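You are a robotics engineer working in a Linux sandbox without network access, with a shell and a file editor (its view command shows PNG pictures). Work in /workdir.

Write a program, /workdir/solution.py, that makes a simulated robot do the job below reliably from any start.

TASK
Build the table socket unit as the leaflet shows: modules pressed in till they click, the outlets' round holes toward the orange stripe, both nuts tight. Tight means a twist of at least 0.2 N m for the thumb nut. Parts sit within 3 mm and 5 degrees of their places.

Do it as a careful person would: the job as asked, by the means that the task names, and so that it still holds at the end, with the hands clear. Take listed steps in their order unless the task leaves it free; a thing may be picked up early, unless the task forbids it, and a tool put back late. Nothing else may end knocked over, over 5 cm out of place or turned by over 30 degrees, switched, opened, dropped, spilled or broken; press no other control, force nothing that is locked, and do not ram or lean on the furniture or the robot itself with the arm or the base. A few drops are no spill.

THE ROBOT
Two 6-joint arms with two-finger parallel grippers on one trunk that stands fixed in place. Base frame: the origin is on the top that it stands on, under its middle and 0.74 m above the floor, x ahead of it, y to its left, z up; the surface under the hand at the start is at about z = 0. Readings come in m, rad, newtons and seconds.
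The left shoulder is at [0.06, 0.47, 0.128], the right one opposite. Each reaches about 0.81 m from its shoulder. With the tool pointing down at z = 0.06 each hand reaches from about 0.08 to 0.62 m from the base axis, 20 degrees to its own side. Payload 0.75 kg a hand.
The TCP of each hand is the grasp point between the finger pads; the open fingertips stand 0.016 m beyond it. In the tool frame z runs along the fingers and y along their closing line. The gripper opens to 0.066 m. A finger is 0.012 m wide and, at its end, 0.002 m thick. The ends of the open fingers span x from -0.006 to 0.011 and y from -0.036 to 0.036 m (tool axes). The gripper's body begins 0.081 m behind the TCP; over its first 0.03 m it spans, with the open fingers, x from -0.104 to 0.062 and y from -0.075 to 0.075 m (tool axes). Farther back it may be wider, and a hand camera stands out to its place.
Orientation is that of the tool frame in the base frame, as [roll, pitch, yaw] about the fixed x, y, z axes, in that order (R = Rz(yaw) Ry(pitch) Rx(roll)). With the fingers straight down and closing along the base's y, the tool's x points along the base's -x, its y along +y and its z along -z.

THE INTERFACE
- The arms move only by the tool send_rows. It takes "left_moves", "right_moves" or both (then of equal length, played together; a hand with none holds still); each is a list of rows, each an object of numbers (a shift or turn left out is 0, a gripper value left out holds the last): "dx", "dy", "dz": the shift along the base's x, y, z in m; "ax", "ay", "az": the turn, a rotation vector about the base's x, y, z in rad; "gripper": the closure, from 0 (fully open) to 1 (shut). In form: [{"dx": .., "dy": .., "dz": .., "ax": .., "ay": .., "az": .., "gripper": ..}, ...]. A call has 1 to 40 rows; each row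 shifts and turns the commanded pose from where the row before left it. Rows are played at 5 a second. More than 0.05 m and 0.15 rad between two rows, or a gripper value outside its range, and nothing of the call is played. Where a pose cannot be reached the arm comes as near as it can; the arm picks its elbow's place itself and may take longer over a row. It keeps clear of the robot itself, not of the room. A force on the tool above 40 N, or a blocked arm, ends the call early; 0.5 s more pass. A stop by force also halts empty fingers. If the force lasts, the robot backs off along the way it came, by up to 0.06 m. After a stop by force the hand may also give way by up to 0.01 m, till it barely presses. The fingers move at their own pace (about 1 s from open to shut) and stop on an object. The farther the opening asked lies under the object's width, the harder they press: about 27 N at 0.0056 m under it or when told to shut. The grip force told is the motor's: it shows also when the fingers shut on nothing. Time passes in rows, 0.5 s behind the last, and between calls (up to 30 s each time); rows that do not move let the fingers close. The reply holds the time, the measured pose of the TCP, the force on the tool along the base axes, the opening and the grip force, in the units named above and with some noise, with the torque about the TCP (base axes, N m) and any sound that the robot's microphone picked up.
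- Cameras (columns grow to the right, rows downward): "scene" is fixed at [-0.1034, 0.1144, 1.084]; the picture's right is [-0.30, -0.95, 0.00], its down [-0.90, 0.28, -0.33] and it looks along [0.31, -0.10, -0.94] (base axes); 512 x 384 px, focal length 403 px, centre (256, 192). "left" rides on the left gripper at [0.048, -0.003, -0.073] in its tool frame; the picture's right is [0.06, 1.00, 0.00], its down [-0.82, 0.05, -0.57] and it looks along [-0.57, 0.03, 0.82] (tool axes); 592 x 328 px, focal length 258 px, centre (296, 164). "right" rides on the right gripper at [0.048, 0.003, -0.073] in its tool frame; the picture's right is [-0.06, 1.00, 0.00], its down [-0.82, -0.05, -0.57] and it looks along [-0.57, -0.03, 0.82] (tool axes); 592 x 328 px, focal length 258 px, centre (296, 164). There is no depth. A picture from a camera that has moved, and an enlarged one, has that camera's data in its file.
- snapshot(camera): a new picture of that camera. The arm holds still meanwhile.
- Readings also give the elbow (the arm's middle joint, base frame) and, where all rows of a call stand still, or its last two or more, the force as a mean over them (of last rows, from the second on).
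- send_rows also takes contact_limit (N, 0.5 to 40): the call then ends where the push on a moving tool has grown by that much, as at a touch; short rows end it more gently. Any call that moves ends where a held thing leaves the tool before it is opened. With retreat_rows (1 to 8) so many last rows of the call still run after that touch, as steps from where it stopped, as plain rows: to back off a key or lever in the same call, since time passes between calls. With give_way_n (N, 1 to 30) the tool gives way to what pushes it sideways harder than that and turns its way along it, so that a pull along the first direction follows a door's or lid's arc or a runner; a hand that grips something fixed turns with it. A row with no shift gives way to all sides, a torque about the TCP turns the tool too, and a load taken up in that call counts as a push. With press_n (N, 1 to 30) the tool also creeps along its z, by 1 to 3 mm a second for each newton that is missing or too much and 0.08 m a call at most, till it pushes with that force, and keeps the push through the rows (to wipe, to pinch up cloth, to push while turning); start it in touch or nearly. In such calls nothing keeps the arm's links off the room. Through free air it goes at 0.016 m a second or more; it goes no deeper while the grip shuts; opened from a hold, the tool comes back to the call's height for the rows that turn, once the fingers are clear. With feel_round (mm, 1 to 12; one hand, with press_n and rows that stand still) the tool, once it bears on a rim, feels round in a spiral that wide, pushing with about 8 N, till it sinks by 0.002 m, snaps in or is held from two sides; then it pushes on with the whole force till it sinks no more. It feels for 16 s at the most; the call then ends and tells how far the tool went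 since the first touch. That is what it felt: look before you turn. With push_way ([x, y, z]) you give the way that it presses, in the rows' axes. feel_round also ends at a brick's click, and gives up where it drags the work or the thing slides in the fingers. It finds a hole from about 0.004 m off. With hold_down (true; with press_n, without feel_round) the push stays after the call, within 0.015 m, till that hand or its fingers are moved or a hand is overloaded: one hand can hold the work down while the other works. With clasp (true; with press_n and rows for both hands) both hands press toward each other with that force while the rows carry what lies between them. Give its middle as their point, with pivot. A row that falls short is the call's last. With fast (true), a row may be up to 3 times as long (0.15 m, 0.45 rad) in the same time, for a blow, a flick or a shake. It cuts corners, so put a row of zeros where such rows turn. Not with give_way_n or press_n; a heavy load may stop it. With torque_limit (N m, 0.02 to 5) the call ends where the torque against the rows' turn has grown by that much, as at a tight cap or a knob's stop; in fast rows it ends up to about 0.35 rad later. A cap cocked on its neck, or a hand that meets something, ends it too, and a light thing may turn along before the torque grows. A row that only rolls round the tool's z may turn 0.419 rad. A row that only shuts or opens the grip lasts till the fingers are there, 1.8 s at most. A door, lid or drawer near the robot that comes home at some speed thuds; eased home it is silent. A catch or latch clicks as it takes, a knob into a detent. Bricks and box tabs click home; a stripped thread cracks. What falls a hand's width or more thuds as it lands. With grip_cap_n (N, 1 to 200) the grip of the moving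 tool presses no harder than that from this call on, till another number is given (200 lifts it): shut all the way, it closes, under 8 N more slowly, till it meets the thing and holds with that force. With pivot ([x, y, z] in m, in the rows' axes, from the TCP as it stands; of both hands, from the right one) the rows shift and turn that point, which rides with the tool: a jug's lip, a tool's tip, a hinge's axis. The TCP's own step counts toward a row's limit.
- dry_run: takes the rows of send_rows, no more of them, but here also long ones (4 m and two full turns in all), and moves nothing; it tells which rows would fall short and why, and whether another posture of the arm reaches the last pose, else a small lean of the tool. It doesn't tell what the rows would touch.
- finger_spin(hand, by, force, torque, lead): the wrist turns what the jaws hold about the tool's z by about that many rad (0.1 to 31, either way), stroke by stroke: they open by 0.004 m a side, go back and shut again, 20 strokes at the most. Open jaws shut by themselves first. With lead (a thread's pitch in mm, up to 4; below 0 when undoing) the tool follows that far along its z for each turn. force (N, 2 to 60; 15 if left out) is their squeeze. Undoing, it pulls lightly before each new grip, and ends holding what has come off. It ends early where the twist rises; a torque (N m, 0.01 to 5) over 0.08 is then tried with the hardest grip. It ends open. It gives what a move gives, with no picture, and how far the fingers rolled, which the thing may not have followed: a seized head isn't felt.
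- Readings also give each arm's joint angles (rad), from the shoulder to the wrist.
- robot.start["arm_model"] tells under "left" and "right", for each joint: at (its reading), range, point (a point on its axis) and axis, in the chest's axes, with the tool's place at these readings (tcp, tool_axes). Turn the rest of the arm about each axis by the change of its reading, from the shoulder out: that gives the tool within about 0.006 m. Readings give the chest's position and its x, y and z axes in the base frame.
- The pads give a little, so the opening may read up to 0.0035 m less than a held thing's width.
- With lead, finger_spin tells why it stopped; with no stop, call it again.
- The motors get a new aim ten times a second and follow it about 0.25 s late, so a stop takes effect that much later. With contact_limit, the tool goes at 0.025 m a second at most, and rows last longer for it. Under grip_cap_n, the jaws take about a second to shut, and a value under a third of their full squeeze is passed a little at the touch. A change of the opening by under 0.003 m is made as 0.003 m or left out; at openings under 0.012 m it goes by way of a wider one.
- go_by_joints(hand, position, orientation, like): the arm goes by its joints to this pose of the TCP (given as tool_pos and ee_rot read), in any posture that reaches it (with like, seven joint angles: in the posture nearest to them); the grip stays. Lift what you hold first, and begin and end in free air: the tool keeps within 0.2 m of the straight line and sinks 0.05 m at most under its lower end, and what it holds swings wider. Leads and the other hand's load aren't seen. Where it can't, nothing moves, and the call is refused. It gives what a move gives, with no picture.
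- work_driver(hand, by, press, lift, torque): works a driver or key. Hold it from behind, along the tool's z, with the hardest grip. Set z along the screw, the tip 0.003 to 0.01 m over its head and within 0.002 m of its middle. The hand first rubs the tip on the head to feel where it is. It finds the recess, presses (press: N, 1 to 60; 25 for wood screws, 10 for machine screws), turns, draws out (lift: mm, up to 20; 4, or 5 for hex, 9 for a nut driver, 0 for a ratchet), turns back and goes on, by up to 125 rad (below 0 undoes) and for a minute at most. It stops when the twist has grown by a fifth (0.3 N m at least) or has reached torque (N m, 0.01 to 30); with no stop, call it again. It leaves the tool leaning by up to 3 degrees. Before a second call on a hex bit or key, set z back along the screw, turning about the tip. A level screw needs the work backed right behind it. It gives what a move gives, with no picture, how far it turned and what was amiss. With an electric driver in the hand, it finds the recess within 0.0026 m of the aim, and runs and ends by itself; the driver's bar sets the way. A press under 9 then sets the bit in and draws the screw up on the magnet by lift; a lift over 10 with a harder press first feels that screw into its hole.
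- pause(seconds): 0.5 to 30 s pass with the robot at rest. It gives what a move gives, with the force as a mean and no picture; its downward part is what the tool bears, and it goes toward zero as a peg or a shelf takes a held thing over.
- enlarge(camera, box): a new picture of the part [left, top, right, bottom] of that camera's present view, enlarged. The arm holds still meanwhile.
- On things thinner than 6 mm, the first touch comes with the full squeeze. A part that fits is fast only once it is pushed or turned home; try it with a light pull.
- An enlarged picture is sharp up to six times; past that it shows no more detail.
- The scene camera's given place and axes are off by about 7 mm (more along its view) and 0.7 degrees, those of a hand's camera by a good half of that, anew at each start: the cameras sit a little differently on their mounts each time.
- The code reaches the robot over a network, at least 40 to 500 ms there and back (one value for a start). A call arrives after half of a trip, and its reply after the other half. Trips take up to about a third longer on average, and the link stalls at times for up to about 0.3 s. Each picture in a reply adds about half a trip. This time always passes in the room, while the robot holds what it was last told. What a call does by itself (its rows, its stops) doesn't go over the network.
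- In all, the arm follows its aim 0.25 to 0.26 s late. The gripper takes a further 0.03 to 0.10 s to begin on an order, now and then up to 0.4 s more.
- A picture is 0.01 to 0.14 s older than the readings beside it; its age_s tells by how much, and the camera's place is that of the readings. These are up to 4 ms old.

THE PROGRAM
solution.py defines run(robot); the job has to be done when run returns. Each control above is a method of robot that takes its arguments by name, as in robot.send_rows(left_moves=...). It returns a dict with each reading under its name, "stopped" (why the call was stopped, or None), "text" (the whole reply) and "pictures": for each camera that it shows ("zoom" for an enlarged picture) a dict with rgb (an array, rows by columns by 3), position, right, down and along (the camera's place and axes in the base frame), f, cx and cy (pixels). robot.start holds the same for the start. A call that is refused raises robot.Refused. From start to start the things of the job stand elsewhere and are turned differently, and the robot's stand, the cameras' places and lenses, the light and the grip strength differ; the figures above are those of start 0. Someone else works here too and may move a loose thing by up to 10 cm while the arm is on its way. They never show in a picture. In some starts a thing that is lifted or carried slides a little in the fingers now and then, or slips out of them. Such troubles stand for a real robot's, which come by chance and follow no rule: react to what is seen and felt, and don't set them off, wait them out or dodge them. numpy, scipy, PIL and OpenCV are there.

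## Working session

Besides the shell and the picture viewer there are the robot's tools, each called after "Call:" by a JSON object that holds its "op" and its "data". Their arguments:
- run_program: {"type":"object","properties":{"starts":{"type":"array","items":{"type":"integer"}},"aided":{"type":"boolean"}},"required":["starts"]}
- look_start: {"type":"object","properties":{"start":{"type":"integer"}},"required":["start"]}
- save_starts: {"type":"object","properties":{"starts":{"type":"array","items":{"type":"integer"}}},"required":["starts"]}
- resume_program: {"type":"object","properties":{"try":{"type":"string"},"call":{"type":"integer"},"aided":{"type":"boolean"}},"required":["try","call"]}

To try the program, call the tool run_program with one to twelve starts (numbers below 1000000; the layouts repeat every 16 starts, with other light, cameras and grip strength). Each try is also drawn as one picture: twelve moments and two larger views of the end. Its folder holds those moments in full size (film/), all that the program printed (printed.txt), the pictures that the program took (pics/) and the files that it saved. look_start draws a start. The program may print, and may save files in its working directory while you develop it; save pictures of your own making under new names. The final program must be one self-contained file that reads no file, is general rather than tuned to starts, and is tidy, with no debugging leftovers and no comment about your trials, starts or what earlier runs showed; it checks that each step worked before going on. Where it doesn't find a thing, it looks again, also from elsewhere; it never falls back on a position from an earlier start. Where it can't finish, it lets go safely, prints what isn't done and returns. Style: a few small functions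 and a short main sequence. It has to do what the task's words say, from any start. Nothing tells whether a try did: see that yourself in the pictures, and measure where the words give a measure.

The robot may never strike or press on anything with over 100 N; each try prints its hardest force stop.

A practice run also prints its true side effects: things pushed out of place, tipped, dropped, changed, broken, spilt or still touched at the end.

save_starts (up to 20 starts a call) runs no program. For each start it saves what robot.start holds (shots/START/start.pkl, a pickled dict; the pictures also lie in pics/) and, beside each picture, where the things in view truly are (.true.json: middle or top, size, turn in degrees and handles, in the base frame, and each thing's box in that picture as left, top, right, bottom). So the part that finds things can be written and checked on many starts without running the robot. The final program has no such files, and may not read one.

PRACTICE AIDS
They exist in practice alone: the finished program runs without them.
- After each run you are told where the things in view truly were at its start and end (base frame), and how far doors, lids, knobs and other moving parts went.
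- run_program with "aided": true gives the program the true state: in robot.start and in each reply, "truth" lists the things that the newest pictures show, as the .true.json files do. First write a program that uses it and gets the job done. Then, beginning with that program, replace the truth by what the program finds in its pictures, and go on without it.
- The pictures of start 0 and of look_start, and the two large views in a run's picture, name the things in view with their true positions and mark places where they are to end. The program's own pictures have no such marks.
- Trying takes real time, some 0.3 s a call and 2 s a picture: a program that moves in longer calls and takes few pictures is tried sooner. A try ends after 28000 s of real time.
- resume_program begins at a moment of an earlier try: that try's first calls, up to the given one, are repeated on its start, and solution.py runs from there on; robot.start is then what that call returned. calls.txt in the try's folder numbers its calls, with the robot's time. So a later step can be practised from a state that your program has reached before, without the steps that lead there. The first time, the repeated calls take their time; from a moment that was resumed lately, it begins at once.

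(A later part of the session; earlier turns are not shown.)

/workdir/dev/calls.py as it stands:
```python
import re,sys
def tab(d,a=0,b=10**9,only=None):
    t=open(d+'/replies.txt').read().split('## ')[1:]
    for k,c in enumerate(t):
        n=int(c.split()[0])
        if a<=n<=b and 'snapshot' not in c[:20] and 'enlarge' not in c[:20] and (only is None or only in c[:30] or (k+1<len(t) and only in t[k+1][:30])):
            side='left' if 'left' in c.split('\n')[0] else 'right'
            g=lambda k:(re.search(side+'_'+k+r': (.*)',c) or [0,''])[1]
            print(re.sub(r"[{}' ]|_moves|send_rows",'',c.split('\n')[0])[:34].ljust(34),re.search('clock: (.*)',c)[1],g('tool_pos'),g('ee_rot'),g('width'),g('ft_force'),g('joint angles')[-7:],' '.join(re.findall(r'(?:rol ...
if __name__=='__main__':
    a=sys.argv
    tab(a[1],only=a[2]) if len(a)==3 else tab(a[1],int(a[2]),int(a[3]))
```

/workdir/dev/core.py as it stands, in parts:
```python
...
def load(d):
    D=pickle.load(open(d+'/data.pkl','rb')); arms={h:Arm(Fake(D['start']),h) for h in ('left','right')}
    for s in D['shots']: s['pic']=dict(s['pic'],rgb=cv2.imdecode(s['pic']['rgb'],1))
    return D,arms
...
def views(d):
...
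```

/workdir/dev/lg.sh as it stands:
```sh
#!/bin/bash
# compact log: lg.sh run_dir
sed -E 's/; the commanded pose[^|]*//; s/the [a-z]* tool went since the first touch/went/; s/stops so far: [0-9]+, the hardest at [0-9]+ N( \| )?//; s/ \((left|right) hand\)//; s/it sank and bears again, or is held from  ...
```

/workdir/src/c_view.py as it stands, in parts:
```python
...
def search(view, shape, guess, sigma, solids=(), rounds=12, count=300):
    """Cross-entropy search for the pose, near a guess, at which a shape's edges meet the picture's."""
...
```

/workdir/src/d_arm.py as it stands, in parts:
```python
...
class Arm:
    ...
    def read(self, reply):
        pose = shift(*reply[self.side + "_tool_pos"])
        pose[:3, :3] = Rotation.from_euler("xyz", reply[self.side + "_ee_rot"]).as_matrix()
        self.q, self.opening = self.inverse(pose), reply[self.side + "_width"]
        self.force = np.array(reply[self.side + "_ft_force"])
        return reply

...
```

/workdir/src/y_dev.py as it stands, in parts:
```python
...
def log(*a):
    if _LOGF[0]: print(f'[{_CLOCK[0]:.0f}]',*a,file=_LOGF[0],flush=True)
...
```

```bash
cd /workdir && bash dev/lg.sh runs/025_start4 | grep -n "===== outlet 0" ; bash dev/lg.sh runs/025_start4 | sed -n '/===== outlet 0/,$p' | head -70; cat dev/tv.py; cat dev/core.py
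```

```text
269:[540] ===== outlet 0
[540] ===== outlet 0
[548] part outlet [353.58 -90.45 41.61 63.65 -82.58 -54.24] 0.75 True True
[557] end [353.58 -90.45 41.61 63.65 -82.58 -54.24] [360.66 -93.73 20.94 -71.85 -61.14 78.14] 0.41
[557] plan outlet 6.52
[557] left [ -0. 25.58 15.29 47.49 47.49 -80.62] 0.014 False [353.58 -90.45 41.61 63.65 -82.58 -54.24]
[569] pregrasp [-9.9 -0.96 0.82 -2.34 4.63 5.74] 0.23
[569] TROUBLE the outlet is no longer where it was
[569] ===== outlet 1
[576] H [-0.31 0.23 0.01 0.75 -0.34 0.05] 0.84
[576] seat [-0.05 -0.94 -6.5 -0.44 0.2 0. ] 0.39
[585] part outlet [ 343.21 -100.67 87.09 3.31 -95. 0.38] 0.76 True True
[591] end [ 343.21 -100.67 87.09 3.31 -95. 0.38] [ 378.92 -106.52 95.36 -118.04 5.54 -130.35] 0.42
[591] plan outlet 6.18
[591] right [-25.16 0. 13.96 0. 54. 0. ] 0.014 False [ 343.21 -100.67 87.09 3.31 -95. 0.38]
[594] pregrasp [-1.01 9.92 -0.88 0.31 -6.44 -0.32] 0.35
[594] TROUBLE the outlet is no longer where it was
[594] ===== outlet 2
[598] H [ 0.85 -0.71 -0.47 -0.28 0.17 -0.03] 0.86
[598] seat [-0.21 -0.32 -6.11 -1.75 1.14 0.03] 0.42
[603] part outlet [ 343.83 -99.69 94.51 -123.98 -5.07 127.09] 0.75 True True
[609] end [ 343.83 -99.69 94.51 -123.98 -5.07 127.09] [ 390.92 -106.7 110.94 3.11 90.08 4.4 ] 0.34
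[609] plan outlet 6.19
[609] right [ 25.16 0. 13.96 81.72 0. -160.38] 0.014 False [ 343.83 -99.69 94.51 -123.98 -5.07 127.09]
[612] pregrasp [-8.97 18.21 1.07 5.08 -6.02 0.16] 0.32
[612] TROUBLE the outlet is no longer where it was
[612] ===== outlet 3
[616] H [ 0.1 0.13 -0.01 0.14 -0.15 0.05] 0.76
[616] seat [-1.99 -1.03 0.77 -0.81 0.15 -0.29] 0.21
[621] part outlet [366.61 -97.37 73.64 124.88 125.74 -0.92] 0.64 True True
[628] stripe 142.23634 0 0.87 [215.7 23.61 45.23 0.17 0.21 -76.78]
[634] part outlet [ 448.83 -159.38 40.11 2.29 -0.39 -19.57] 0.92 True True
[634] part outlet [377.27 -84.43 63.22 -82.44 -3.96 -2.28] 0.8 True True
[634] part outlet [356.92 -72.27 46.85 49.17 74.44 54.46] 0.72 False True
[634] part outlet [354.19 -28.33 73.55 120.3 3.4 131.6 ] 0.64 True True
[634] part outlet [ 444.32 -116.7 30.1 67.77 76.86 -72.32] 0.74 True True
[634] part outlet [ 430.1 15.8 48.97 -179.48 -0.77 -0.45] 0.63 False True
[634] part outlet [ 427.9 -53.89 22.74 -115.21 -118.88 0.01] 0.81 False True
[655] end [377.27 -84.43 63.22 -82.44 -3.96 -2.28] [ 383.73 -86.54 58.51 -4.01 -130.66 -118.07] 0.62
[655] plan outlet 6.3
[655] left [ -0. 25.16 13.96 42.12 42.12 -82.67] 0.014 False [ 383.73 -86.54 58.51 -4.01 -130.66 -118.07]
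[665] pregrasp [ 5.25 10.87 -0.43 -8.89 -3.44 -1.24] 0.23
[665] TROUBLE the outlet is no longer where it was
[665] ===== outlet 4
[671] H [-0.48 -0.33 -0.21 -1.52 -0.34 0.05] 0.75
[671] seat [-0.81 0.99 -1.01 -2.02 3.14 -0.8 ] 0.47
[683] part outlet [ 387.97 -99.38 79. -122.63 -124.31 -3.72] 0.68 False False
[690] stripe 145.56778 0 0.87 [215.82 23.53 45.39 0.21 0.21 -76.77]
[696] part outlet [ 448.18 -159.31 41.09 -0.94 0.51 -20.05] 0.9 True True
[696] part outlet [ 406.1 -116.91 25.52 73.89 -71.82 66.21] 0.66 True True
[696] part outlet [311.08 -40.1 59.99 73.86 -57.2 -63.23] 0.63 False True
[696] part outlet [355.27 -98.57 76.48 4.8 -91.87 -3.16] 0.78 True True
[696] part outlet [ 468.89 -92.65 28.87 -126.33 2.25 -124.89] 0.58 True True
[696] part outlet [ 432.66 -20.74 65.89 -178.01 -1.19 3.07] 0.62 True True
[696] part outlet [ 429.8 -52.69 17.64 -166.5 -3.22 17.06] 0.74 False True
[714] end [355.27 -98.57 76.48 4.8 -91.87 -3.16] [ 387.9 -104.7 76.18 124.22 -12.1 128.11] 0.23
[714] plan outlet 6.22
[714] right [ -21.64 -0. 9.11 -81.72 -0. -160.38] 0.014 False [355.27 -98.57 76.48 4.8 -91.87 -3.16]
[721] pregrasp [ 1.91 6.18 5.86 0.24 -4.64 2.91] 0.8
[729] held [ -1.39 0.61 -19.35 -0.29 4.57 -0.03] 0.47 0.0
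[729] TROUBLE the outlet is not in the hand as it should be
[729] ===== outlet 5
[746] H [-0.05 -0.15 -0.06 -0.98 -0.35 -0.01] 0.85
[746] seat [-2.36 3.59 1.85 -1.13 -6.47 -0.72] 0.38
[755] part outlet [ 337.96 -98.1 74.7 -135.46 -4.9 113.97] 0.76 True True
[762] end [ 337.96 -98.1 74.7 -135.46 -4.9 113.97] [367.11 -94.06 82.03 3.92 63.81 4.22] 0.09
[762] plan outlet 6.23
[762] right [ 21.64 0. 9.11 0. -54. 0. ] 0.014 False [ 337.96 -98.1 74.7 -135.46 -4.9 113.97]
[768] pregrasp [-5.69 -6.66 4.84 -1.32 4.61 4.05] 0.69
[776] held [ 0.91 -0.13 -11.85 0.56 -0.27 0.05] 0.44 0.0
[776] TROUBLE the outlet is not in the hand as it should be
exec(open('/workdir/dev/core.py').read())
V=views(sys.argv[1]); ns=[int(a) for a in sys.argv[2:]] or list(V)[-4:]
ns=[list(V)[n] if n<0 else n for n in ns]
tile([draw(V[n],None,None,sc=1,mask=False) for n in ns],2,'/tmp/a.png',ns)
import glob,os,pickle,sys
for f in sorted(glob.glob('/workdir/src/[a-y]_*.py')): exec(compile(open(f).read(),f,'exec'))
class Fake:
    def __init__(s,start): s.start=start
def draw(v,T,shape,solids=(),sc=2,col=(0,0,255),im=None,mask=True):
    if im is None:
        rgb=v.rgb.copy()
        im=cv2.resize(rgb,None,fx=sc,fy=sc,interpolation=cv2.INTER_CUBIC)[...,::-1].copy()
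        if mask:
            cs,_=cv2.findContours(cv2.resize(v.free,None,fx=sc,fy=sc,interpolation=0),cv2.RETR_LIST,cv2.CHAIN_APPROX_SIMPLE); cv2.drawContours(im,cs,-1,(255,0,255),1)
    if shape is not None:
        e=v.visible(T,shape,solids)
        if len(e):
            px,n,ok=v.match(T,e,2); u=v.project(T,e)[0]; ok&=norm(px-u,axis=1)<1
            for p,o in zip(u,ok): cv2.circle(im,tuple(np.round((p+.5)*sc-.5).astype(int).tolist()),1,(0,255,0) if o else col,-1)
    return im
def tile(ims,cols,out,labels=None):
    h=max(i.shape[0] for i in ims); w=max(i.shape[1] for i in ims); C=np.zeros((-(-len(ims)//cols)*h,cols*w,3),np.uint8)
    for k,i in enumerate(ims):
        y,x=k//cols*h,k%cols*w; C[y:y+i.shape[0],x:x+i.shape[1]]=i
        if labels: cv2.putText(C,str(labels[k]),(x+3,y+i.shape[0]-6),0,.5,(0,255,255),1)
    cv2.imwrite(out,C)
np.set_printoptions(precision=2,suppress=True,linewidth=170)

def load(d):
    D=pickle.load(open(d+'/data.pkl','rb')); arms={h:Arm(Fake(D['start']),h) for h in ('left','right')}
    for s in D['shots']: s['pic']=dict(s['pic'],rgb=cv2.imdecode(s['pic']['rgb'],1))
    return D,arms
def view(arms,s,mask=True):
    a=arms[s['side']]; a.q=s['q']; a.opening=s['opening']
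    return View(s['pic'],a.pose@a.mount,a.pose,a.opening if mask else None)
def prep(d,verbose=False):
    D,arms=load(d); sight=[]; H=None
    for h in arms:
        S=[s for s in D['shots'] if s['side']==h]
        a=arms[h]; r=[]
        for s in S[:2]:
            v=view(arms,s,False); T,sc=best_fit(v,fingertips(a.opening),[a.pose]*3,spread(3,.3)); r.append((sc,inv(T)@v.camera))
        a.rough_mount=a.mount=max(r,key=lambda x:x[0])[1]
        v=view(arms,S[3]); n=0
        for g in ([] if H is None else [H])+list(scan(v,HOUSING,.047)):
            T,sc=fit_grid(v,HOUSING,g); n+=1
            if sc>.7: break
        log=[n,round(sc,2)]
        sight.append((a,a.q,inv(v.camera)@T)); H=calibrate(sight,T)
        for s in S[4:9]:
            v=view(arms,s); T,sc=fit_grid(v,HOUSING,H); log.append((round(norm(show(inv(H)@T)[:3])),round(sc,2)))
            sight.append((a,a.q,inv(v.camera)@T)); H=calibrate(sight,H)
        if verbose: print('  ',h,str(log).replace('np.float64',''))
    return D,arms,H
def cal(d):
    if not os.path.exists(d+'/cal2.pkl'):
        D,arms,H=prep(d); pickle.dump(({h:(a.zero,a.mount) for h,a in arms.items()},H),open(d+'/cal2.pkl','wb'))
    D,arms=load(d); c,H=pickle.load(open(d+'/cal2.pkl','rb'))
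    for h,a in arms.items(): a.zero,a.mount=c[h]
    return D,arms,H
def views(d):
    out={}
    with open(d+'/views.pkl','rb') as f:
        while True:
            try: s=pickle.load(f)
            except EOFError: break
            v=View(dict(rgb=cv2.imdecode(s['png'],1),f=s['f'],cx=s.get('c',(296,164))[0],cy=s.get('c',(296,164))[1]),s['camera'],s['tool'],s['opening']); v.s=s; out[s['n']]=v
    return out
```

```bash
cd /workdir && bash dev/lg.sh runs/025_start4 | grep "part outlet" | head -24; python - <<'E'
exec(open('/workdir/dev/core.py').read())
V=views('runs/025_start4')
import re
cl={}
n=None
for l in open('runs/025_start4/replies.txt'):
    if l.startswith('##'): n=int(l.split()[1]); name=l.split()[2]
    if l.startswith('clock') : cl[n]=l.strip()
ks=[k for k in V if k>205][:1]
print([(k,cl.get(k-1)) for k in V if 200<k<260])
E
```

```text
[76] part outlet [130.02 -0.89 39.26 -50.44 -86.04 72.27] 0.44 False True
[76] part outlet [344.9 30.88 17.34 147.08 -11.35 49.11] 0.58 True True
[76] part outlet [377.03 43.55 21.73 -1.29 179.89 2.27] 0.7 False True
[76] part outlet [ 192.32 -323.23 47.63 -2.6 -0.33 -129.86] 0.68 False True
[86] part outlet [348.4 35.55 14.98 0.57 160.68 -4.82] 0.43 True True
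[86] part outlet [ 447.12 -159.2 42.08 -1.68 0.2 -21.57] 0.87 True True
[86] part outlet [ 338.81 -276.13 16.62 -16.98 -167.75 -13.03] 0.18 True True
[86] part outlet [ 334.94 -129.94 10.77 -37.64 -174.99 2.38] 0.16 True True
[86] part outlet [ 486.37 -129.6 65.15 54.63 28.75 -162.24] 0.58 False False
[86] part outlet [ 293.89 -232.53 16.42 9.23 166.95 -22.72] 0.25 True True
[86] part outlet [ 407.03 -283.66 49. 9.48 -4.01 87.67] 0.34 False True
[86] part outlet [ 404.59 226.1 3.21 -179.26 -13.88 0.22] 0.87 False True
[101] part outlet [ 447. -159.5 42.57 0.03 0.29 -19.84] 0.86 True True
[101] part outlet [ 192.02 -332. 3.17 74.67 -162.96 -0.28] 0.53 False True
[101] part outlet [ 192.34 -331.99 3.61 -168.16 63.86 0.11] 0.62 False True
[101] part outlet [ 206.52 -150.76 12.8 132.05 121.3 0.84] 0.47 True True
[101] part outlet [ 337.33 -252.55 7.34 -179.5 12.91 0.33] 0.1 True True
[101] part outlet [ 283.26 -163.06 9.14 125.92 -128.42 0.66] 0.1 True True
[101] part outlet [ 295.54 -222.79 8.66 124.89 114.9 54.49] 0.42 True True
[101] part outlet [ 387.43 -267.2 13.59 -133.49 120.57 -0.8 ] 0.1 True True
[101] part outlet [ 409.06 -197.42 31.68 29.3 150.84 38.85] 0.19 False True
[101] part outlet [ 343.89 -179.42 10.29 119.4 115.86 34.78] 0.41 True True
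[101] part outlet [ 273.37 -134.06 10.13 -168.28 -0.85 -21.98] 0.29 True True
[101] part outlet [ 227.57 -261.11 8.84 -1.61 164.12 27.4 ] 0.32 True True
[(204, 'clock: 513.0'), (210, 'clock: 528.1'), (217, 'clock: 539.9'), (220, 'clock: 548.5'), (222, 'clock: 557.2'), (225, 'clock: 568.6'), (230, 'clock: 575.5'), (233, 'clock: 584.9'), (235, 'clock: 591.0'), (237, 'clock: 594.1'), (239, 'clock: 598.4'), (241, 'clock: 603.2'), (243, 'clock: 609.4'), (245, 'clock: 612.4'), (247, 'clock: 616.2'), (249, 'clock: 621.1'), (251, 'clock: 627.7'), (253, 'clock: 634.5'), (255, 'clock: 654.6'), (258, 'clock: 665.4')]
```

```bash
cd /workdir && bash dev/lg.sh runs/025_start4 | sed -n '1,/===== charger 0/p' | grep "part outlet" | grep -E "0\.[7-9][0-9]? True True"; python dev/tv.py runs/025_start4 220 222 225 233 253 255
```

```text
[86] part outlet [ 447.12 -159.2 42.08 -1.68 0.2 -21.57] 0.87 True True
[101] part outlet [ 447. -159.5 42.57 0.03 0.29 -19.84] 0.86 True True
[120] part outlet [ 448.63 -159.38 41.53 -0.21 0.01 -20.25] 0.86 True True
[166] part outlet [ 369.14 -102.32 60.08 -1.53 40.34 174.91] 0.76 True True
[166] part outlet [ 469.7 -326.72 37.35 5.86 57.19 7.84] 0.78 True True
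[180] part outlet [328.24 386.33 43.2 1.19 -1.54 0.18] 0.92 True True
[189] part outlet [231.93 412.37 39.16 -12.68 -11.83 -81.67] 0.94 True True
[189] part outlet [328.94 386.78 41.11 -0.46 0.35 -0.26] 0.91 True True
[201] part outlet [231.63 413.14 38.82 -12.76 -11.56 -81.37] 0.92 True True
```

View /tmp/a.png

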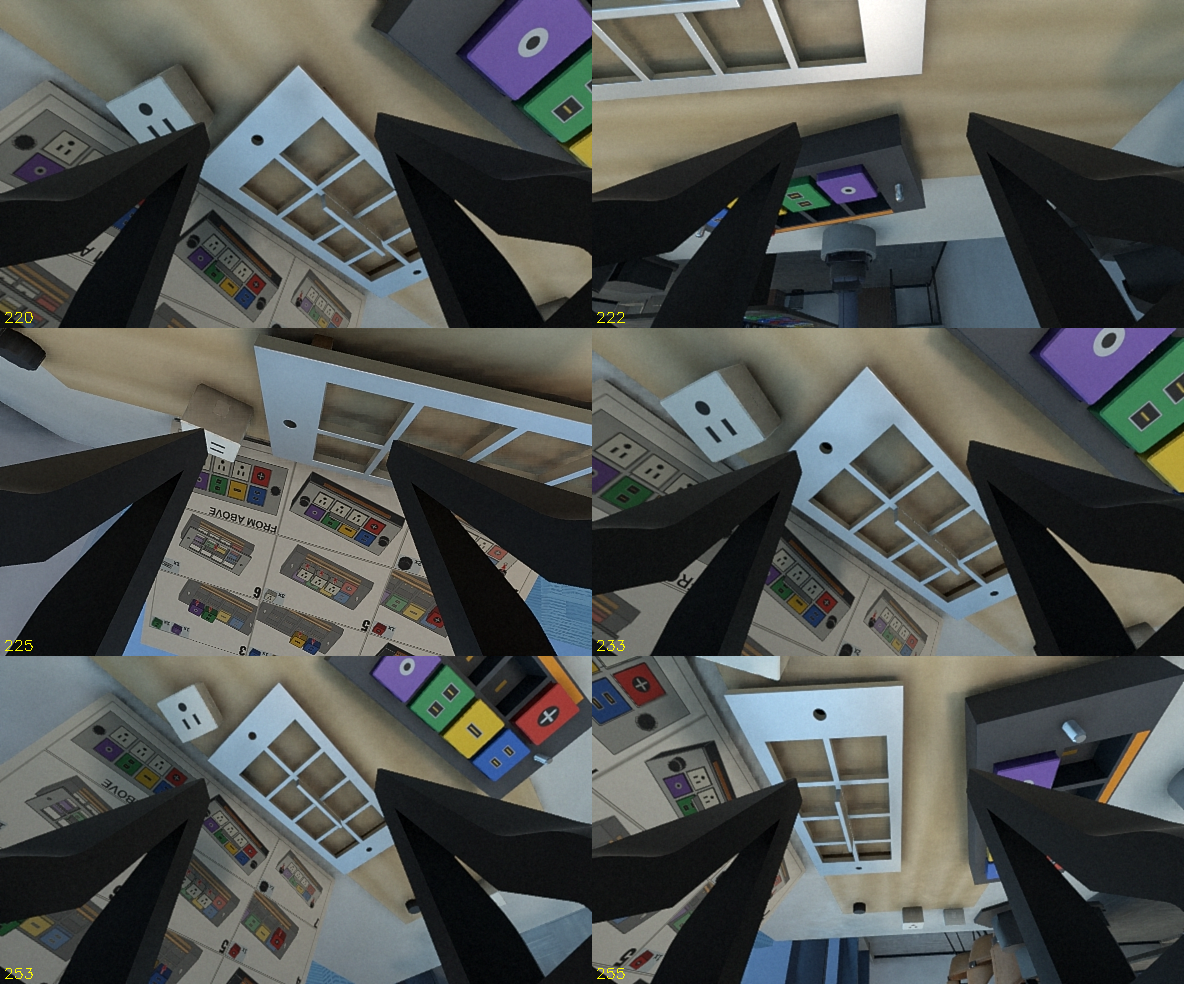

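```bash
cd /workdir && bash dev/lg.sh runs/025_start1 | sed -n '/===== plate 0/,$p' | cut -c1-230 | head -120
```

```text
[755] ===== plate 0
[763] plate [421.56 22.18 23.43 -0.32 -0.13 89.94] 0.92
[763] plan plate 0.02
[763] left [ -4.5 0. -19.48 0. 8. 0. ] 0.014 True [421.56 22.18 23.43 -0.32 -0.13 89.94]
[773] pregrasp [ 0.89 0.28 -0.82 0.35 -0.24 -0.07] 0.88
[780] held [ 1.52 -0.18 1.23 0.04 0.32 0.05] 0.74 0.0047
[787] held [ 0.04 0.04 -2.1 -0.22 0.33 0.07] 0.68 0.0047
[787] H [-0.78 0.02 0.56 -0.63 -0.19 0.3 ] 0.8
[787] at [ 2.19 0.94 47.81 -2.49 4.95 -0.18]
[790] held [ 0.02 0.16 0.02 -0.39 -0. -0.04] 0.68 0.0047
[790] H [-0.17 -0.14 0.17 0.3 0.19 -0.24] 0.81
[790] at [-1.25 0.15 36.04 -0.31 -0.42 -0.11]
[793] held [ 0.12 0.14 -0.75 0.65 -0.33 -0.09] 0.65 0.0047
[793] H [ 0.31 -0.11 -0.52 0.8 -0.24 0.08] 0.75
[793] at [-1.55 0.76 27.52 -0.34 -0.46 0.13]
[799] held [-0.1 -0.22 0.58 -0.33 0.35 0.05] 0.56 0.0047
[799] H [ 0.02 0.33 0.77 1.36 0.31 -0.22] 0.62
[799] at [ 0.29 -0.09 2.98 -2.06 -0.03 0.46]
[805] H [ 0. -0.33 -0.86 -1.29 -0.13 0.23] 0.8
[805] seat [ 0.15 -0.01 0.47 -0.58 -0.06 0.08] 0.7
[805] ===== nut 0
[814] stripe 0 0 0.79 [260.96 21.45 46.23 0.48 -0.65 -89.98]
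[821] part nut [ 239.98 159.88 27.94 -8.54 -31.27 -163.51] 0.58 True True
[828] part nut [220.91 156.93 25.61 -5.94 89.09 6.87] 0.65 True True
[838] end [220.91 156.93 25.61 -5.94 89.09 6.87] [ 196.89 146.98 23.01 120.68 17.58 -117.26] 0.32
[838] plan nut 7.63
[838] left [ 16.12 0. 3.67 0. -61. 0. ] 0.014 False [220.91 156.93 25.61 -5.94 89.09 6.87]
[842] pregrasp [-1.28 -1.53 0.47 -3.94 -0.26 0.69] 0.11
[842] TROUBLE the nut is no longer where it was
[842] ===== nut 1
[849] H [ 0.07 -1.25 -0.53 -0.7 -0.17 -0.09] 0.81
[849] seat [-3.27 -8.01 9.18 -5.79 3.01 -4.91] 0.43
[854] part nut [ 208.62 160.76 17.96 -24.97 -19.1 -132.89] 0.64 True True
[854] plan nut 1.37
[854] left [ -0. -0. -4. -0. 0. -90.] 0.014 True [ 208.62 160.76 17.96 -24.97 -19.1 -132.89]
[860] pregrasp [10.43 0.3 -1.02 15.13 -3.18 -0.97] 0.62
[864] # 387 send_rows row 4: LIMIT 40
[864] TROUBLE row 4: LIMIT 40
[864] ===== nut 2
[870] H [2.74 0.65 0.44 0.15 0.14 0.16] 0.81
[870] seat [ 1.23 -7.32 1.6 -4.17 1.66 3.07] 0.27
[873] part nut [ 205.53 155.78 36.88 0.37 -26.36 -161.44] 0.46 True True
[880] stripe 0 0 0.77 [261.47 18.38 45.66 0.42 -0.83 -89.92]
[887] part nut [214.31 173.95 65.21 1.11 25.71 172.69] 0.51 True True
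[894] part nut [ 212.07 150.23 32.37 -37.92 -13.01 -152.84] 0.54 False True
[894] part nut [ 232. 79. 27. -0. -0. -167.14] 0.0 True True
[904] part nut [ 231.87 108. 67.85 -127.44 -3.42 126.38] 0.48 False True
[909] part nut [ 342.34 365.34 23.54 4.46 -2.85 -164.71] 0.73 True True
[909] plan nut 0.01
[909] left [-0. 0. -4. 0. 0. 90.] 0.014 True [ 342.34 365.34 23.54 4.46 -2.85 -164.71]
[918] pregrasp [-0.08 0.5 -0.02 -4.38 -1.33 -0.59] 0.79
[925] held [-0.13 -0.08 0.08 0.45 -0.71 -0.76] 0.72 0.0262
[932] held [ 0.03 -0.2 -0.12 0.79 -0.15 0.11] 0.74 0.0262
[932] H [ 0.26 -1.3 0.23 -0.75 -0.01 0.22] 0.78
[932] at [ 1.07 1.26 45.64 2.97 1.08 -0.32]
[936] held [ 0.05 0.15 0.17 -0.19 0.25 0.03] 0.71 0.0262
[936] H [ 0.47 -0.1 -0.05 0.08 -0.01 -0.16] 0.78
[936] at [ 2.32 0.05 25.07 -0.25 0.06 0.06]
[957] # 420 send_rows went: [-0.0001, 0.0008, -0.0008] | 
[958] # 421 send_rows row 3: TOUCH
[958] held [-0.13 -0.77 0.23 0.69 -0.48 2.26] 0.72 0.0261
[958] H [-0.61 -0.41 0.01 -0.01 0.18 -0.08] 0.78
[958] at [ 0.21 -0.02 7.61 -1.41 -0.94 1.88]
[1023] # 423 finger_spin fingers rolled: 17.802 | strokes: 7
[1031] H [-0.27 0.07 -0.21 -0.52 -0.2 0.34] 0.75
[1031] seat [-0.14 -0.04 3.94 -0.32 -2.43 -4.32] 0.71
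[1118] # 432 finger_spin fingers rolled: 17.279 | strokes: 7
[1125] H [ 1.1 -0.47 0.17 0.04 0.12 0.8 ] 0.77
[1125] seat [-0.06 -0.22 0.32 -0.05 -0.77 -8.48] 0.73
[1137] twist [0. 0. 0.01 0.04 0.05]
[1162] # 446 finger_spin fingers rolled: 2.478 | strokes: 4 | stopped: the twist at the wrist rose to the torque asked for
[1166] H [-0.02 0.19 0.24 0.42 0.08 0.01] 0.8
[1166] seat [ -0.16 0.07 -0.08 0.56 -1.43 -12.33] 0.71
[1176] twist [0. 0.16 0.3 0.36]
[1183] H [ 0.27 -0.16 -0.21 -0.49 -0.09 0.09] 0.77
[1183] seat [ -0.01 -0.13 -0.33 0.49 -1.09 -13.19] 0.7
[1183] ===== nut 0
[1194] part nut [ 469.27 -204.54 26.02 1.57 0.82 -157.57] 0.77 True True
[1194] plan nut 0.0
[1194] right [ 0. -0. -4. -0. 0. -60.] 0.014 True [ 469.27 -204.54 26.02 1.57 0.82 -157.57]
[1202] pregrasp [ 0.08 0.64 0.58 0.82 -3.17 -0.31] 0.76
[1209] held [ 0.28 -0. 0.01 0.7 1.7 0.45] 0.72 0.0262
[1216] held [-0.13 -0.13 0.15 0.58 -0.52 -0.12] 0.72 0.0262
[1216] H [-0.48 1.22 0.14 0.55 0.31 -0.04] 0.79
[1216] at [ 1.22 -1.26 51.31 -0.29 3.22 -0.34]
[1220] held [-0.03 -0.08 0.12 0.07 0.16 0.3 ] 0.71 0.0262
[1220] H [-0.16 0.25 -0.19 0.08 0.12 -0.07] 0.77
[1220] at [ 0.44 -1.33 24.87 -0.21 0.22 0.72]
[1242] # 482 send_rows went: [-0.0002, 0.001, -0.0016] | 
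[1243] # 483 send_rows row 3: TOUCH
[1243] held [-0.48 -0.52 0.7 0.71 -2.96 -4.7 ] 0.67 0.0262
[1243] H [-0.41 0.35 0.26 0.06 0.06 -0.07] 0.72
[1243] at [-0.61 -0.05 8.27 0.81 -3.59 -4.85]
[1306] # 485 finger_spin fingers rolled: 11.956 | strokes: 7
[1316] H [ 0.76 -0.46 -0.11 0.1 -0.25 -0.09] 0.78
[1316] seat [ 0.23 -0.18 5.48 0.51 0.93 -1.2 ] 0.8
[1391] # 494 finger_spin fingers rolled: 16.685 | strokes: 7
[1400] H [ 2.53 -1.29 0.78 -0.16 -0.17 -0.45] 0.78
[1400] seat [ 0.24 0.09 1.66 0.43 1.63 -7.83] 0.77
[1412] twist [0. 0.04 0.08 0.08 0.03]
[1461] # 508 finger_spin fingers rolled: 10.594 | strokes: 6 | stopped: the twist at the wrist rose to the torque asked for
[1468] H [ 0.78 0.02 -0.59 0.05 -0.06 -0.25] 0.79
[1468] seat [ 0.25 0.04 -0.09 0.49 1.57 -12.42] 0.77
[1480] twist [0. 0.18 0.27 0.34 0.38]
[1485] H [-0.19 -0.38 0.04 0.06 0.06 0.08] 0.78
[1485] seat [ 0.35 0.03 0.12 0.55 1.69 -13.57] 0.78
```

```bash
cd /workdir && bash dev/lg.sh runs/025_start1 | sed -n '1,/===== charger 0/p' | grep "part nut" | grep -E "0\.[6-9][0-9]? True True"; python - <<'E'
exec(open('/workdir/dev/core.py').read())
V=views('runs/025_start1')
print([k for k in V if 355<k<402])
ks=[k for k in V if 355<k<402]
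E
python dev/calls.py runs/025_start1 364 388 | cut -c1-170
```

```text
[94] part nut [ 472.36 -201.39 19.53 4.54 -1.31 -158.15] 0.86 True True
[107] part nut [ 469.54 -199.41 22.44 -6.18 -2.07 172.38] 0.87 True True
[107] part nut [ 429.21 -290.09 21.9 47.05 23.85 -169.92] 0.64 True True
[142] part nut [ 432.74 -321.83 27.22 2.54 -3.92 -173.67] 0.63 True True
[155] part nut [ 340.65 371.16 29.73 11.03 -8.44 -165.22] 0.83 True True
[166] part nut [344.56 369.29 19.4 -6.97 -1.37 165.53] 0.85 True True
[195] part nut [ 291.19 230.27 30.7 26.55 -8.89 -148.48] 0.61 True True
[203] part nut [ 345.88 373.66 20.38 2.22 2.98 -165.75] 0.87 True True
[359, 364, 366, 368, 370, 372, 374, 376, 381, 383, 385, 392, 394, 396, 398, 400]
365left:11                         810.2 [0.291, 0.2263, 0.1193] [-3.128, 0.012, 2.414] 0.066 [1.5, -2.2, 1.6]  0.072] 
367left:16                         814.1 [0.1808, 0.0489, 0.2402] [3.135, -0.155, -3.082] 0.066 [-1.5, 4.3, -2.6]  1.307] 
369left:16                         821.4 [0.2939, 0.2263, 0.1877] [-3.086, -0.007, 2.414] 0.066 [2.6, -2.7, 0.8]  0.037] 
371left:15                         828.0 [0.2921, 0.2256, 0.186] [-3.119, 0.047, 1.208] 0.066 [2.0, -2.1, 0.1] -1.164] 
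373left:31                         838.0 [0.1814, 0.152, 0.1144] [3.128, 0.275, -2.927] 0.066 [0.4, -0.7, 0.9]  1.696] 
375left:12                         841.8 [0.2409, 0.1542, 0.082] [3.124, -0.515, -2.902] 0.066 [0.1, -1.0, 1.4]  0.897] 
377left:1                          843.2 [0.2407, 0.1544, 0.0817] [3.123, -0.517, -2.903] 0.066 [0.3, -1.3, 1.4]  0.897] 
378left:3                          844.5 [0.2395, 0.1545, 0.1179] [3.123, -0.524, -2.902] 0.066 [-0.3, 0.3, -1.3]  0.941] 
379left:1                          845.2 [0.2396, 0.1544, 0.1182] [3.123, -0.524, -2.902] 0.066 [0.7, -0.6, -2.5]  0.941] 
380left:18                         849.4 [0.2582, 0.1393, 0.1205] [-3.109, 0.021, 1.626] 0.066 [1.4, -0.4, 1.6] -0.517] 
382left:10                         854.4 [0.2123, 0.1533, 0.1179] [-3.122, 0.011, 2.094] 0.066 [0.7, -1.1, 1.4]  0.056] 
384left:11                         860.4 [0.2206, 0.1745, 0.0675] [-2.69, 0.087, 2.461] 0.066 [-0.8, 1.2, 2.3]  -0.26] 
386left:1                          862.4 [0.2204, 0.1747, 0.0671] [-2.69, 0.087, 2.461] 0.041 [1.0, -0.5, 1.5]  -0.26] 
387left:4                          863.7 [0.218, 0.1735, 0.0664] [-2.637, 0.281, 2.508] 0.041 [-2.0, 1.7, -0.2]  -0.49] 
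388left:1                          864.5 [0.2183, 0.1737, 0.0667] [-2.639, 0.278, 2.503] 0.045 [-1.9, 2.2, -0.1] -0.487] 
```

```bash
cd /workdir && python dev/tv.py runs/025_start1 366 370 372 374 383 385; sed -n '/^## 387 /,/^## 388/p' runs/025_start1/replies.txt | head -20
```

```text
## 387 send_rows {'left_moves': 4}
clock: 863.7
left_tool_pos: [0.218, 0.1735, 0.0664]
left_ee_rot: [-2.637, 0.281, 2.508]
left_ft_force: [-2.0, 1.7, -0.2]
left_wrist_torque: [-0.03, -0.05, 0.05]
left_width: 0.041
left_gripper_force: 0.1
left_joint angles: [0.824, -0.087, 0.0, 2.377, 0.801, 0.641, -0.49]
left_elbow: [0.083, 0.446, 0.432]
right_tool_pos: [0.2959, -0.453, 0.2528]
right_ee_rot: [-3.131, -0.256, 3.056]
right_ft_force: [0.6, -0.2, 0.6]
right_wrist_torque: [0.0, -0.04, -0.01]
right_width: 0.066
right_gripper_force: 0.0
right_joint angles: [0.051, -0.237, 0.0, 1.768, 0.026, 1.868, 0.14]
right_elbow: [0.0471, -0.4711, 0.4341]
left joints allow a turn about the tool's z of: [2.443, -3.491]
chest position: [0.0001, 0.0, 0.1279]
```

View /tmp/a.png

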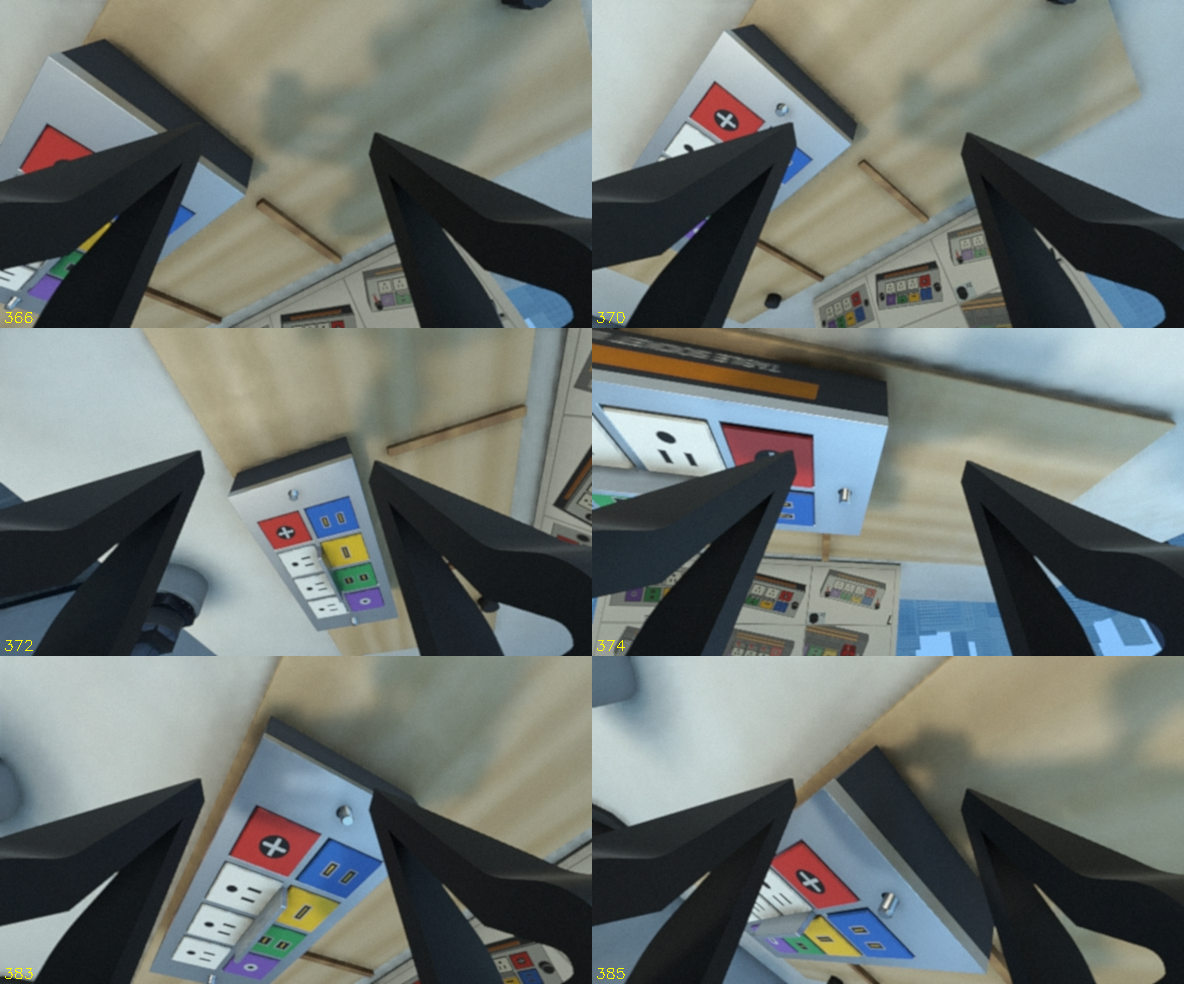

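```bash
cd /workdir
cat dev/stats.py; ls runs/025_start1; python - <<'E'
import json
d=json.load(open('/workdir/shots/1/pics/000_scene.true.json')) if __import__('os').path.exists('/workdir/shots/1/pics/000_scene.true.json') else None
print(str(d)[:600])
E
ls shots/1 shots/1/pics
```

```text
import re,sys,glob,collections,numpy as np
S=collections.defaultdict(list)
for d in sys.argv[1:]:
    kind=None
    for l in open(d+'/log.txt'):
        m=re.search(r'===== (\w+) (\d)',l)
        if m: kind=m[1] if m[1] in('nut','plate') else 'mod'; att=int(m[2])
        m=re.search(r'\] +(pregrasp|held|H|seat) \[(.*?)\] ([\d.]+)',l)
        if m and kind and att==0: S[kind,m[1]].append((float(m[3]),np.linalg.norm(np.array(m[2].split(),float)[:3])))
for k,v in sorted(S.items()):
    v=np.array(v); print(k,len(v),'score',np.percentile(v[:,0],[0,5,25,50]).round(2),'move',np.percentile(v[:,1],[50,90,100]).round(1))
calls.txt
film
film.png
log.txt
pics
printed.txt
replies.txt
solution.py
state_0.pkl
state_1.pkl
state_10.pkl
state_2.pkl
state_3.pkl
state_4.pkl
state_5.pkl
state_6.pkl
state_7.pkl
state_8.pkl
state_9.pkl
views.pkl
{'time_s': 0.0, 'things': [{'name': 'socket housing', 'centre': [0.262, 0.022, 0.038], 'size': [0.28, 0.125, 0.057], 'yaw': -90.0, 'tilt': 0, 'foot_top_z': [0.009, 0.066], 'box': [224, 195, 300, 248]}, {'name': 'face plate', 'centre': [0.423, 0.022, 0.03], 'size': [0.28, 0.125, 0.026], 'yaw': -90.0, 'tilt': 0, 'foot_top_z': [0.017, 0.043], 'box': [184, 192, 260, 233]}, {'name': 'fuse module', 'centre': [0.22, -0.251, 0.027], 'size': [0.045, 0.045, 0.036], 'yaw': -9.0, 'tilt': 0, 'foot_top_z': [0.009, 0.045], 'box': [303, 186, 320, 201]}, {'name': 'outlet module', 'centre': [0.252, 0.215, 0.027
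shots/1:
pics
start.pkl

shots/1/pics:
000_left.json
000_left.png
000_left.true.json
000_right.json
000_right.png
000_right.true.json
000_scene.json
000_scene.png
000_scene.true.json
```

```bash
cd /workdir && python dev/stats.py runs/025_* ; cat > dev/pstats.py <<'E'
import re,sys,json,collections,numpy as np,glob
from scipy.spatial.transform import Rotation
R=collections.defaultdict(list)
for d in sys.argv[1:]:
    s=int(d.split('start')[1])%16
    T=json.load(open(f'/workdir/shots/{s}/pics/000_scene.true.json'))['things']
    for l in open(d+'/log.txt'):
        if '=====' in l: break
        m=re.search(r'part (\w+) \[(.*?)\] ([\d.]+) (\w+) (\w+)',l)
        if not m: continue
        v=np.array(m[2].split(),float); up=Rotation.from_rotvec(np.radians(v[3:])).as_matrix()[2,2]>.7
        k=m[1]; ds=[np.linalg.norm(np.array(t['centre'][:2])*1e3-v[:2]) for t in T if k in t['name']]
        true=min(ds,default=99)<16
        if m[4]=='True' and m[5]=='True' and up: R[k if k in('nut','outlet') else 'col',true].append((float(m[3]),d[-2:]))
for k,v in sorted(R.items()):
    v.sort(); print(k,len(v),[x for x,_ in (v[:14] if k[1] else v[-22:])])
E
python dev/pstats.py runs/025_*; grep -h pregrasp runs/025_*/log.txt | awk '{print}' | python -c "
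import sys,re,numpy as np
A=np.array([[*map(float,re.search(r'pregrasp \[(.*?)\] ([\d.]+)',l)[1].split()),float(l.split()[-1])] for l in sys.stdin])
g=A[A[:,6]>.7]; d=np.linalg.norm(g[:,:3],axis=1); a=np.linalg.norm(g[:,3:6],axis=1)
print(len(g),np.sort(d)[-12:].round(1),np.sort(a)[-12:].round(1))"
```

```text
('mod', 'H') 260 score [0.58 0.71 0.78 0.82] move [0.4 1.4 2.9]
('mod', 'held') 211 score [0.62 0.78 0.84 0.88] move [ 0.2  1.6 14.9]
('mod', 'pregrasp') 59 score [0.2  0.68 0.87 0.91] move [ 0.8  2.9 17. ]
('mod', 'seat') 104 score [0.77 0.83 0.89 0.91] move [ 2.2  8.1 10.5]
('nut', 'H') 35 score [0.62 0.7  0.76 0.78] move [0.6 1.4 3.5]
('nut', 'held') 20 score [0.67 0.68 0.71 0.72] move [0.3 2.1 2.6]
('nut', 'pregrasp') 6 score [0.11 0.26 0.7  0.72] move [0.6 1.5 2. ]
('nut', 'seat') 20 score [0.66 0.67 0.72 0.76] move [1.4 4.8 5.5]
('plate', 'H') 15 score [0.61 0.62 0.72 0.74] move [0.5 0.9 1.4]
('plate', 'held') 15 score [0.55 0.56 0.67 0.69] move [0.6 2.  6.8]
('plate', 'pregrasp') 3 score [0.87 0.87 0.88 0.88] move [1.2 1.2 1.2]
('plate', 'seat') 3 score [0.7  0.7  0.7  0.71] move [0.5 0.8 0.9]
('col', np.False_) 5 [0.58, 0.64, 0.69, 0.71, 0.77]
('col', np.True_) 155 [0.57, 0.72, 0.73, 0.74, 0.75, 0.76, 0.79, 0.8, 0.81, 0.81, 0.81, 0.82, 0.82, 0.83]
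('nut', np.False_) 36 [0.51, 0.52, 0.52, 0.54, 0.56, 0.57, 0.57, 0.58, 0.58, 0.59, 0.6, 0.6, 0.6, 0.61, 0.62, 0.63, 0.64, 0.64, 0.66, 0.69, 0.7, 0.75]
('nut', np.True_) 60 [0.6, 0.76, 0.79, 0.8, 0.81, 0.82, 0.82, 0.83, 0.83, 0.83, 0.83, 0.83, 0.84, 0.84]
('outlet', np.False_) 81 [0.56, 0.57, 0.58, 0.58, 0.58, 0.58, 0.58, 0.59, 0.62, 0.62, 0.64, 0.64, 0.65, 0.68, 0.68, 0.7, 0.71, 0.71, 0.73, 0.75, 0.76, 0.78]
('outlet', np.True_) 92 [0.73, 0.77, 0.8, 0.83, 0.84, 0.84, 0.84, 0.84, 0.85, 0.85, 0.86, 0.86, 0.86, 0.86]
78 [ 6.1  6.7  6.8  8.3  8.7  8.7  9.9 11.4 12.9 15.5 18.9 29.8] [5.1 5.5 5.6 5.9 6.  6.3 7.2 7.2 7.8 7.8 8.1 8.5]
```

```bash
cd /workdir && for d in runs/025_*; do bash dev/lg.sh $d | python -c "
import sys,re,numpy as np
L=sys.stdin.read().split('\n'); k=None
for i,l in enumerate(L):
    if '=====' in l: k=l
    m=re.search(r'(pregrasp|held) \[(.*?)\] ([\d.]+)',l)
    if m and (k.endswith(' 0') or 'outlet' not in k):
        v=np.array(m[2].split(),float)
        if (np.linalg.norm(v[:3])>4 or np.linalg.norm(v[3:])>7) and float(m[3])>.58: print('$d'[-7:],k[-10:],l,'|',L[i-1][-70:] if m[1]=='pregrasp' else '')
"; done; python dev/pstats.py runs/025_* >/dev/null; grep -h "part outlet" runs/025_*/log.txt | head -0
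```

```text
_start1 ==== nut 1 [860] pregrasp [10.43 0.3 -1.02 15.13 -3.18 -0.97] 0.62 | 4. -0. 0. -90.] 0.014 True [ 208.62 160.76 17.96 -24.97 -19.1 -132.89]
start13 = outlet 0 [544] held [ 0.13 0. -5.1 0.17 0.88 0.62] 0.92 0.0439 | 
start13 = outlet 0 [591] held [ 0.02 0.03 -5.83 -0.09 -0.2 -0.08] 0.93 0.0439 | 
start13 = outlet 0 [673] pregrasp [-0.92 4.29 0.12 -0.31 0.76 -0.38] 0.75 | -91.36 -0. -155.09] 0.014 False [487.28 121.6 21.85 -0.45 -91.29 0.12]
start13 = outlet 0 [680] held [-10.35 0.05 0.4 0.06 -7.1 0.1 ] 0.75 0.0 | 
start15 == plate 0 [724] held [-0.34 0.2 -6.79 0.54 -0.07 0.14] 0.73 0.0048 | 
_start3 = outlet 0 [928] pregrasp [ 0.23 -7.29 -6.67 -0.3 -5.49 -5.52] 0.72 | . 22.5 0. 98. 0. ] 0.014 False [454.03 -89.7 85.07 134.89 3.19 116.16]
_start3 = outlet 0 [935] held [ 8.3 0.11 -12.34 1.27 -13.09 0.06] 0.62 0.0 | 
_start6 = outlet 0 [521] pregrasp [-6.6 0.46 9.24 -4.13 -1.63 0.65] 0.9 | 17 -0. -151. -0. ] 0.014 False [ 446.32 -66.09 5.85 -179.33 0.1 -0.9 ]
```

```bash
cd /workdir && bash dev/lg.sh runs/025_start3 | grep -B9 -A14 "left the tool" | head -34| cut -c1-170; bash dev/lg.sh runs/025_start6 | grep -B5 -A1 "left the tool" | head -8| cut -c1-170; grep -h "heard" runs/025_*/log.txt | sed 's/.*heard/heard/' | sort | uniq -c
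```

```text
[493] # 212 send_rows heard: snap
[497] H [-0. 0.07 -0.06 0.42 -0.07 0.09] 0.8
[497] seat [ 0.12 -0.2 -0.72 1.05 1.21 0.3 ] 0.91
[497] ===== outlet 0
[504] part outlet [ 416.34 -170.82 40.91 0.34 -0.74 178.29] 0.88 True True
[504] plan outlet 0.01
[504] right [ -0. 3. -3. -0. 0. -90.] 0.014 True [ 416.34 -170.82 40.91 0.34 -0.74 178.29]
[512] pregrasp [ 0.52 0.55 -0.59 0.53 0.01 -0.18] 0.93
[519] held [ 0.08 -1.35 -1.09 0.32 0.19 0.25] 0.92 0.0441
[522] # 230 send_rows row 5: the held thing left the tool
[522] TROUBLE row 5: the held thing left the tool
[522] ===== outlet 1
[532] H [ 0.19 0.45 -0.04 0.7 -0.17 -0.12] 0.79
[532] seat [-0.07 -1.41 -6.55 -0.33 0.76 0.04] 0.37
[541] stripe 139.35521 0 0.91 [193.21 13.81 42.29 3. -3.72 -82.65]
[547] part outlet [ 386.53 -101.53 64.47 168.97 -0.1 4.4 ] 0.76 True True
[547] part outlet [ 434.31 -100.35 66.8 178.75 1.1 -4. ] 0.57 True True
[547] part outlet [433.99 -69.65 68.01 178.96 0.13 -0.24] 0.63 False True
[547] part outlet [ 485.67 -199.69 20.3 11.77 -117.92 -6.91] 0.69 True True
[547] part outlet [ 402.4 -49.02 6.19 -162.86 -1.41 1.23] 0.8 False True
[547] part outlet [ 427.03 -13.97 41.92 -126.45 -127.56 0.38] 0.7 False True
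[547] plan outlet 3.88
[547] right [ 0. 4.04 38.66 106.65 106.65 -34.65] 0.014 False [ 386.53 -101.53 64.47 168.97 -0.1 4.4 ]
[563] pregrasp [ 0.26 -12.35 0.47 -10.8 -4.25 -2.17] 0.65
[570] held [ -0.71 -13.69 13.59 -3.72 1.25 1.58] 0.31 0.0
[502] part outlet [ 423.58 -168.35 22.81 -0.4 -176.7 10.62] 0.74 False True
[502] part outlet [ 409.53 -162.79 29.61 3.63 -105.99 -3.96] 0.83 False True
[502] plan outlet 4.48
[502] right [ 7.96 0. 36.17 -0. -151. -0. ] 0.014 False [ 446.32 -66.09 5.85 -179.33 0.1 -0.9 ]
[521] pregrasp [-6.6 0.46 9.24 -4.13 -1.63 0.65] 0.9
[528] # 234 send_rows row 3: the held thing left the tool
[528] TROUBLE row 3: the held thing left the tool
[528] ===== outlet 1
     54 heard: snap
```

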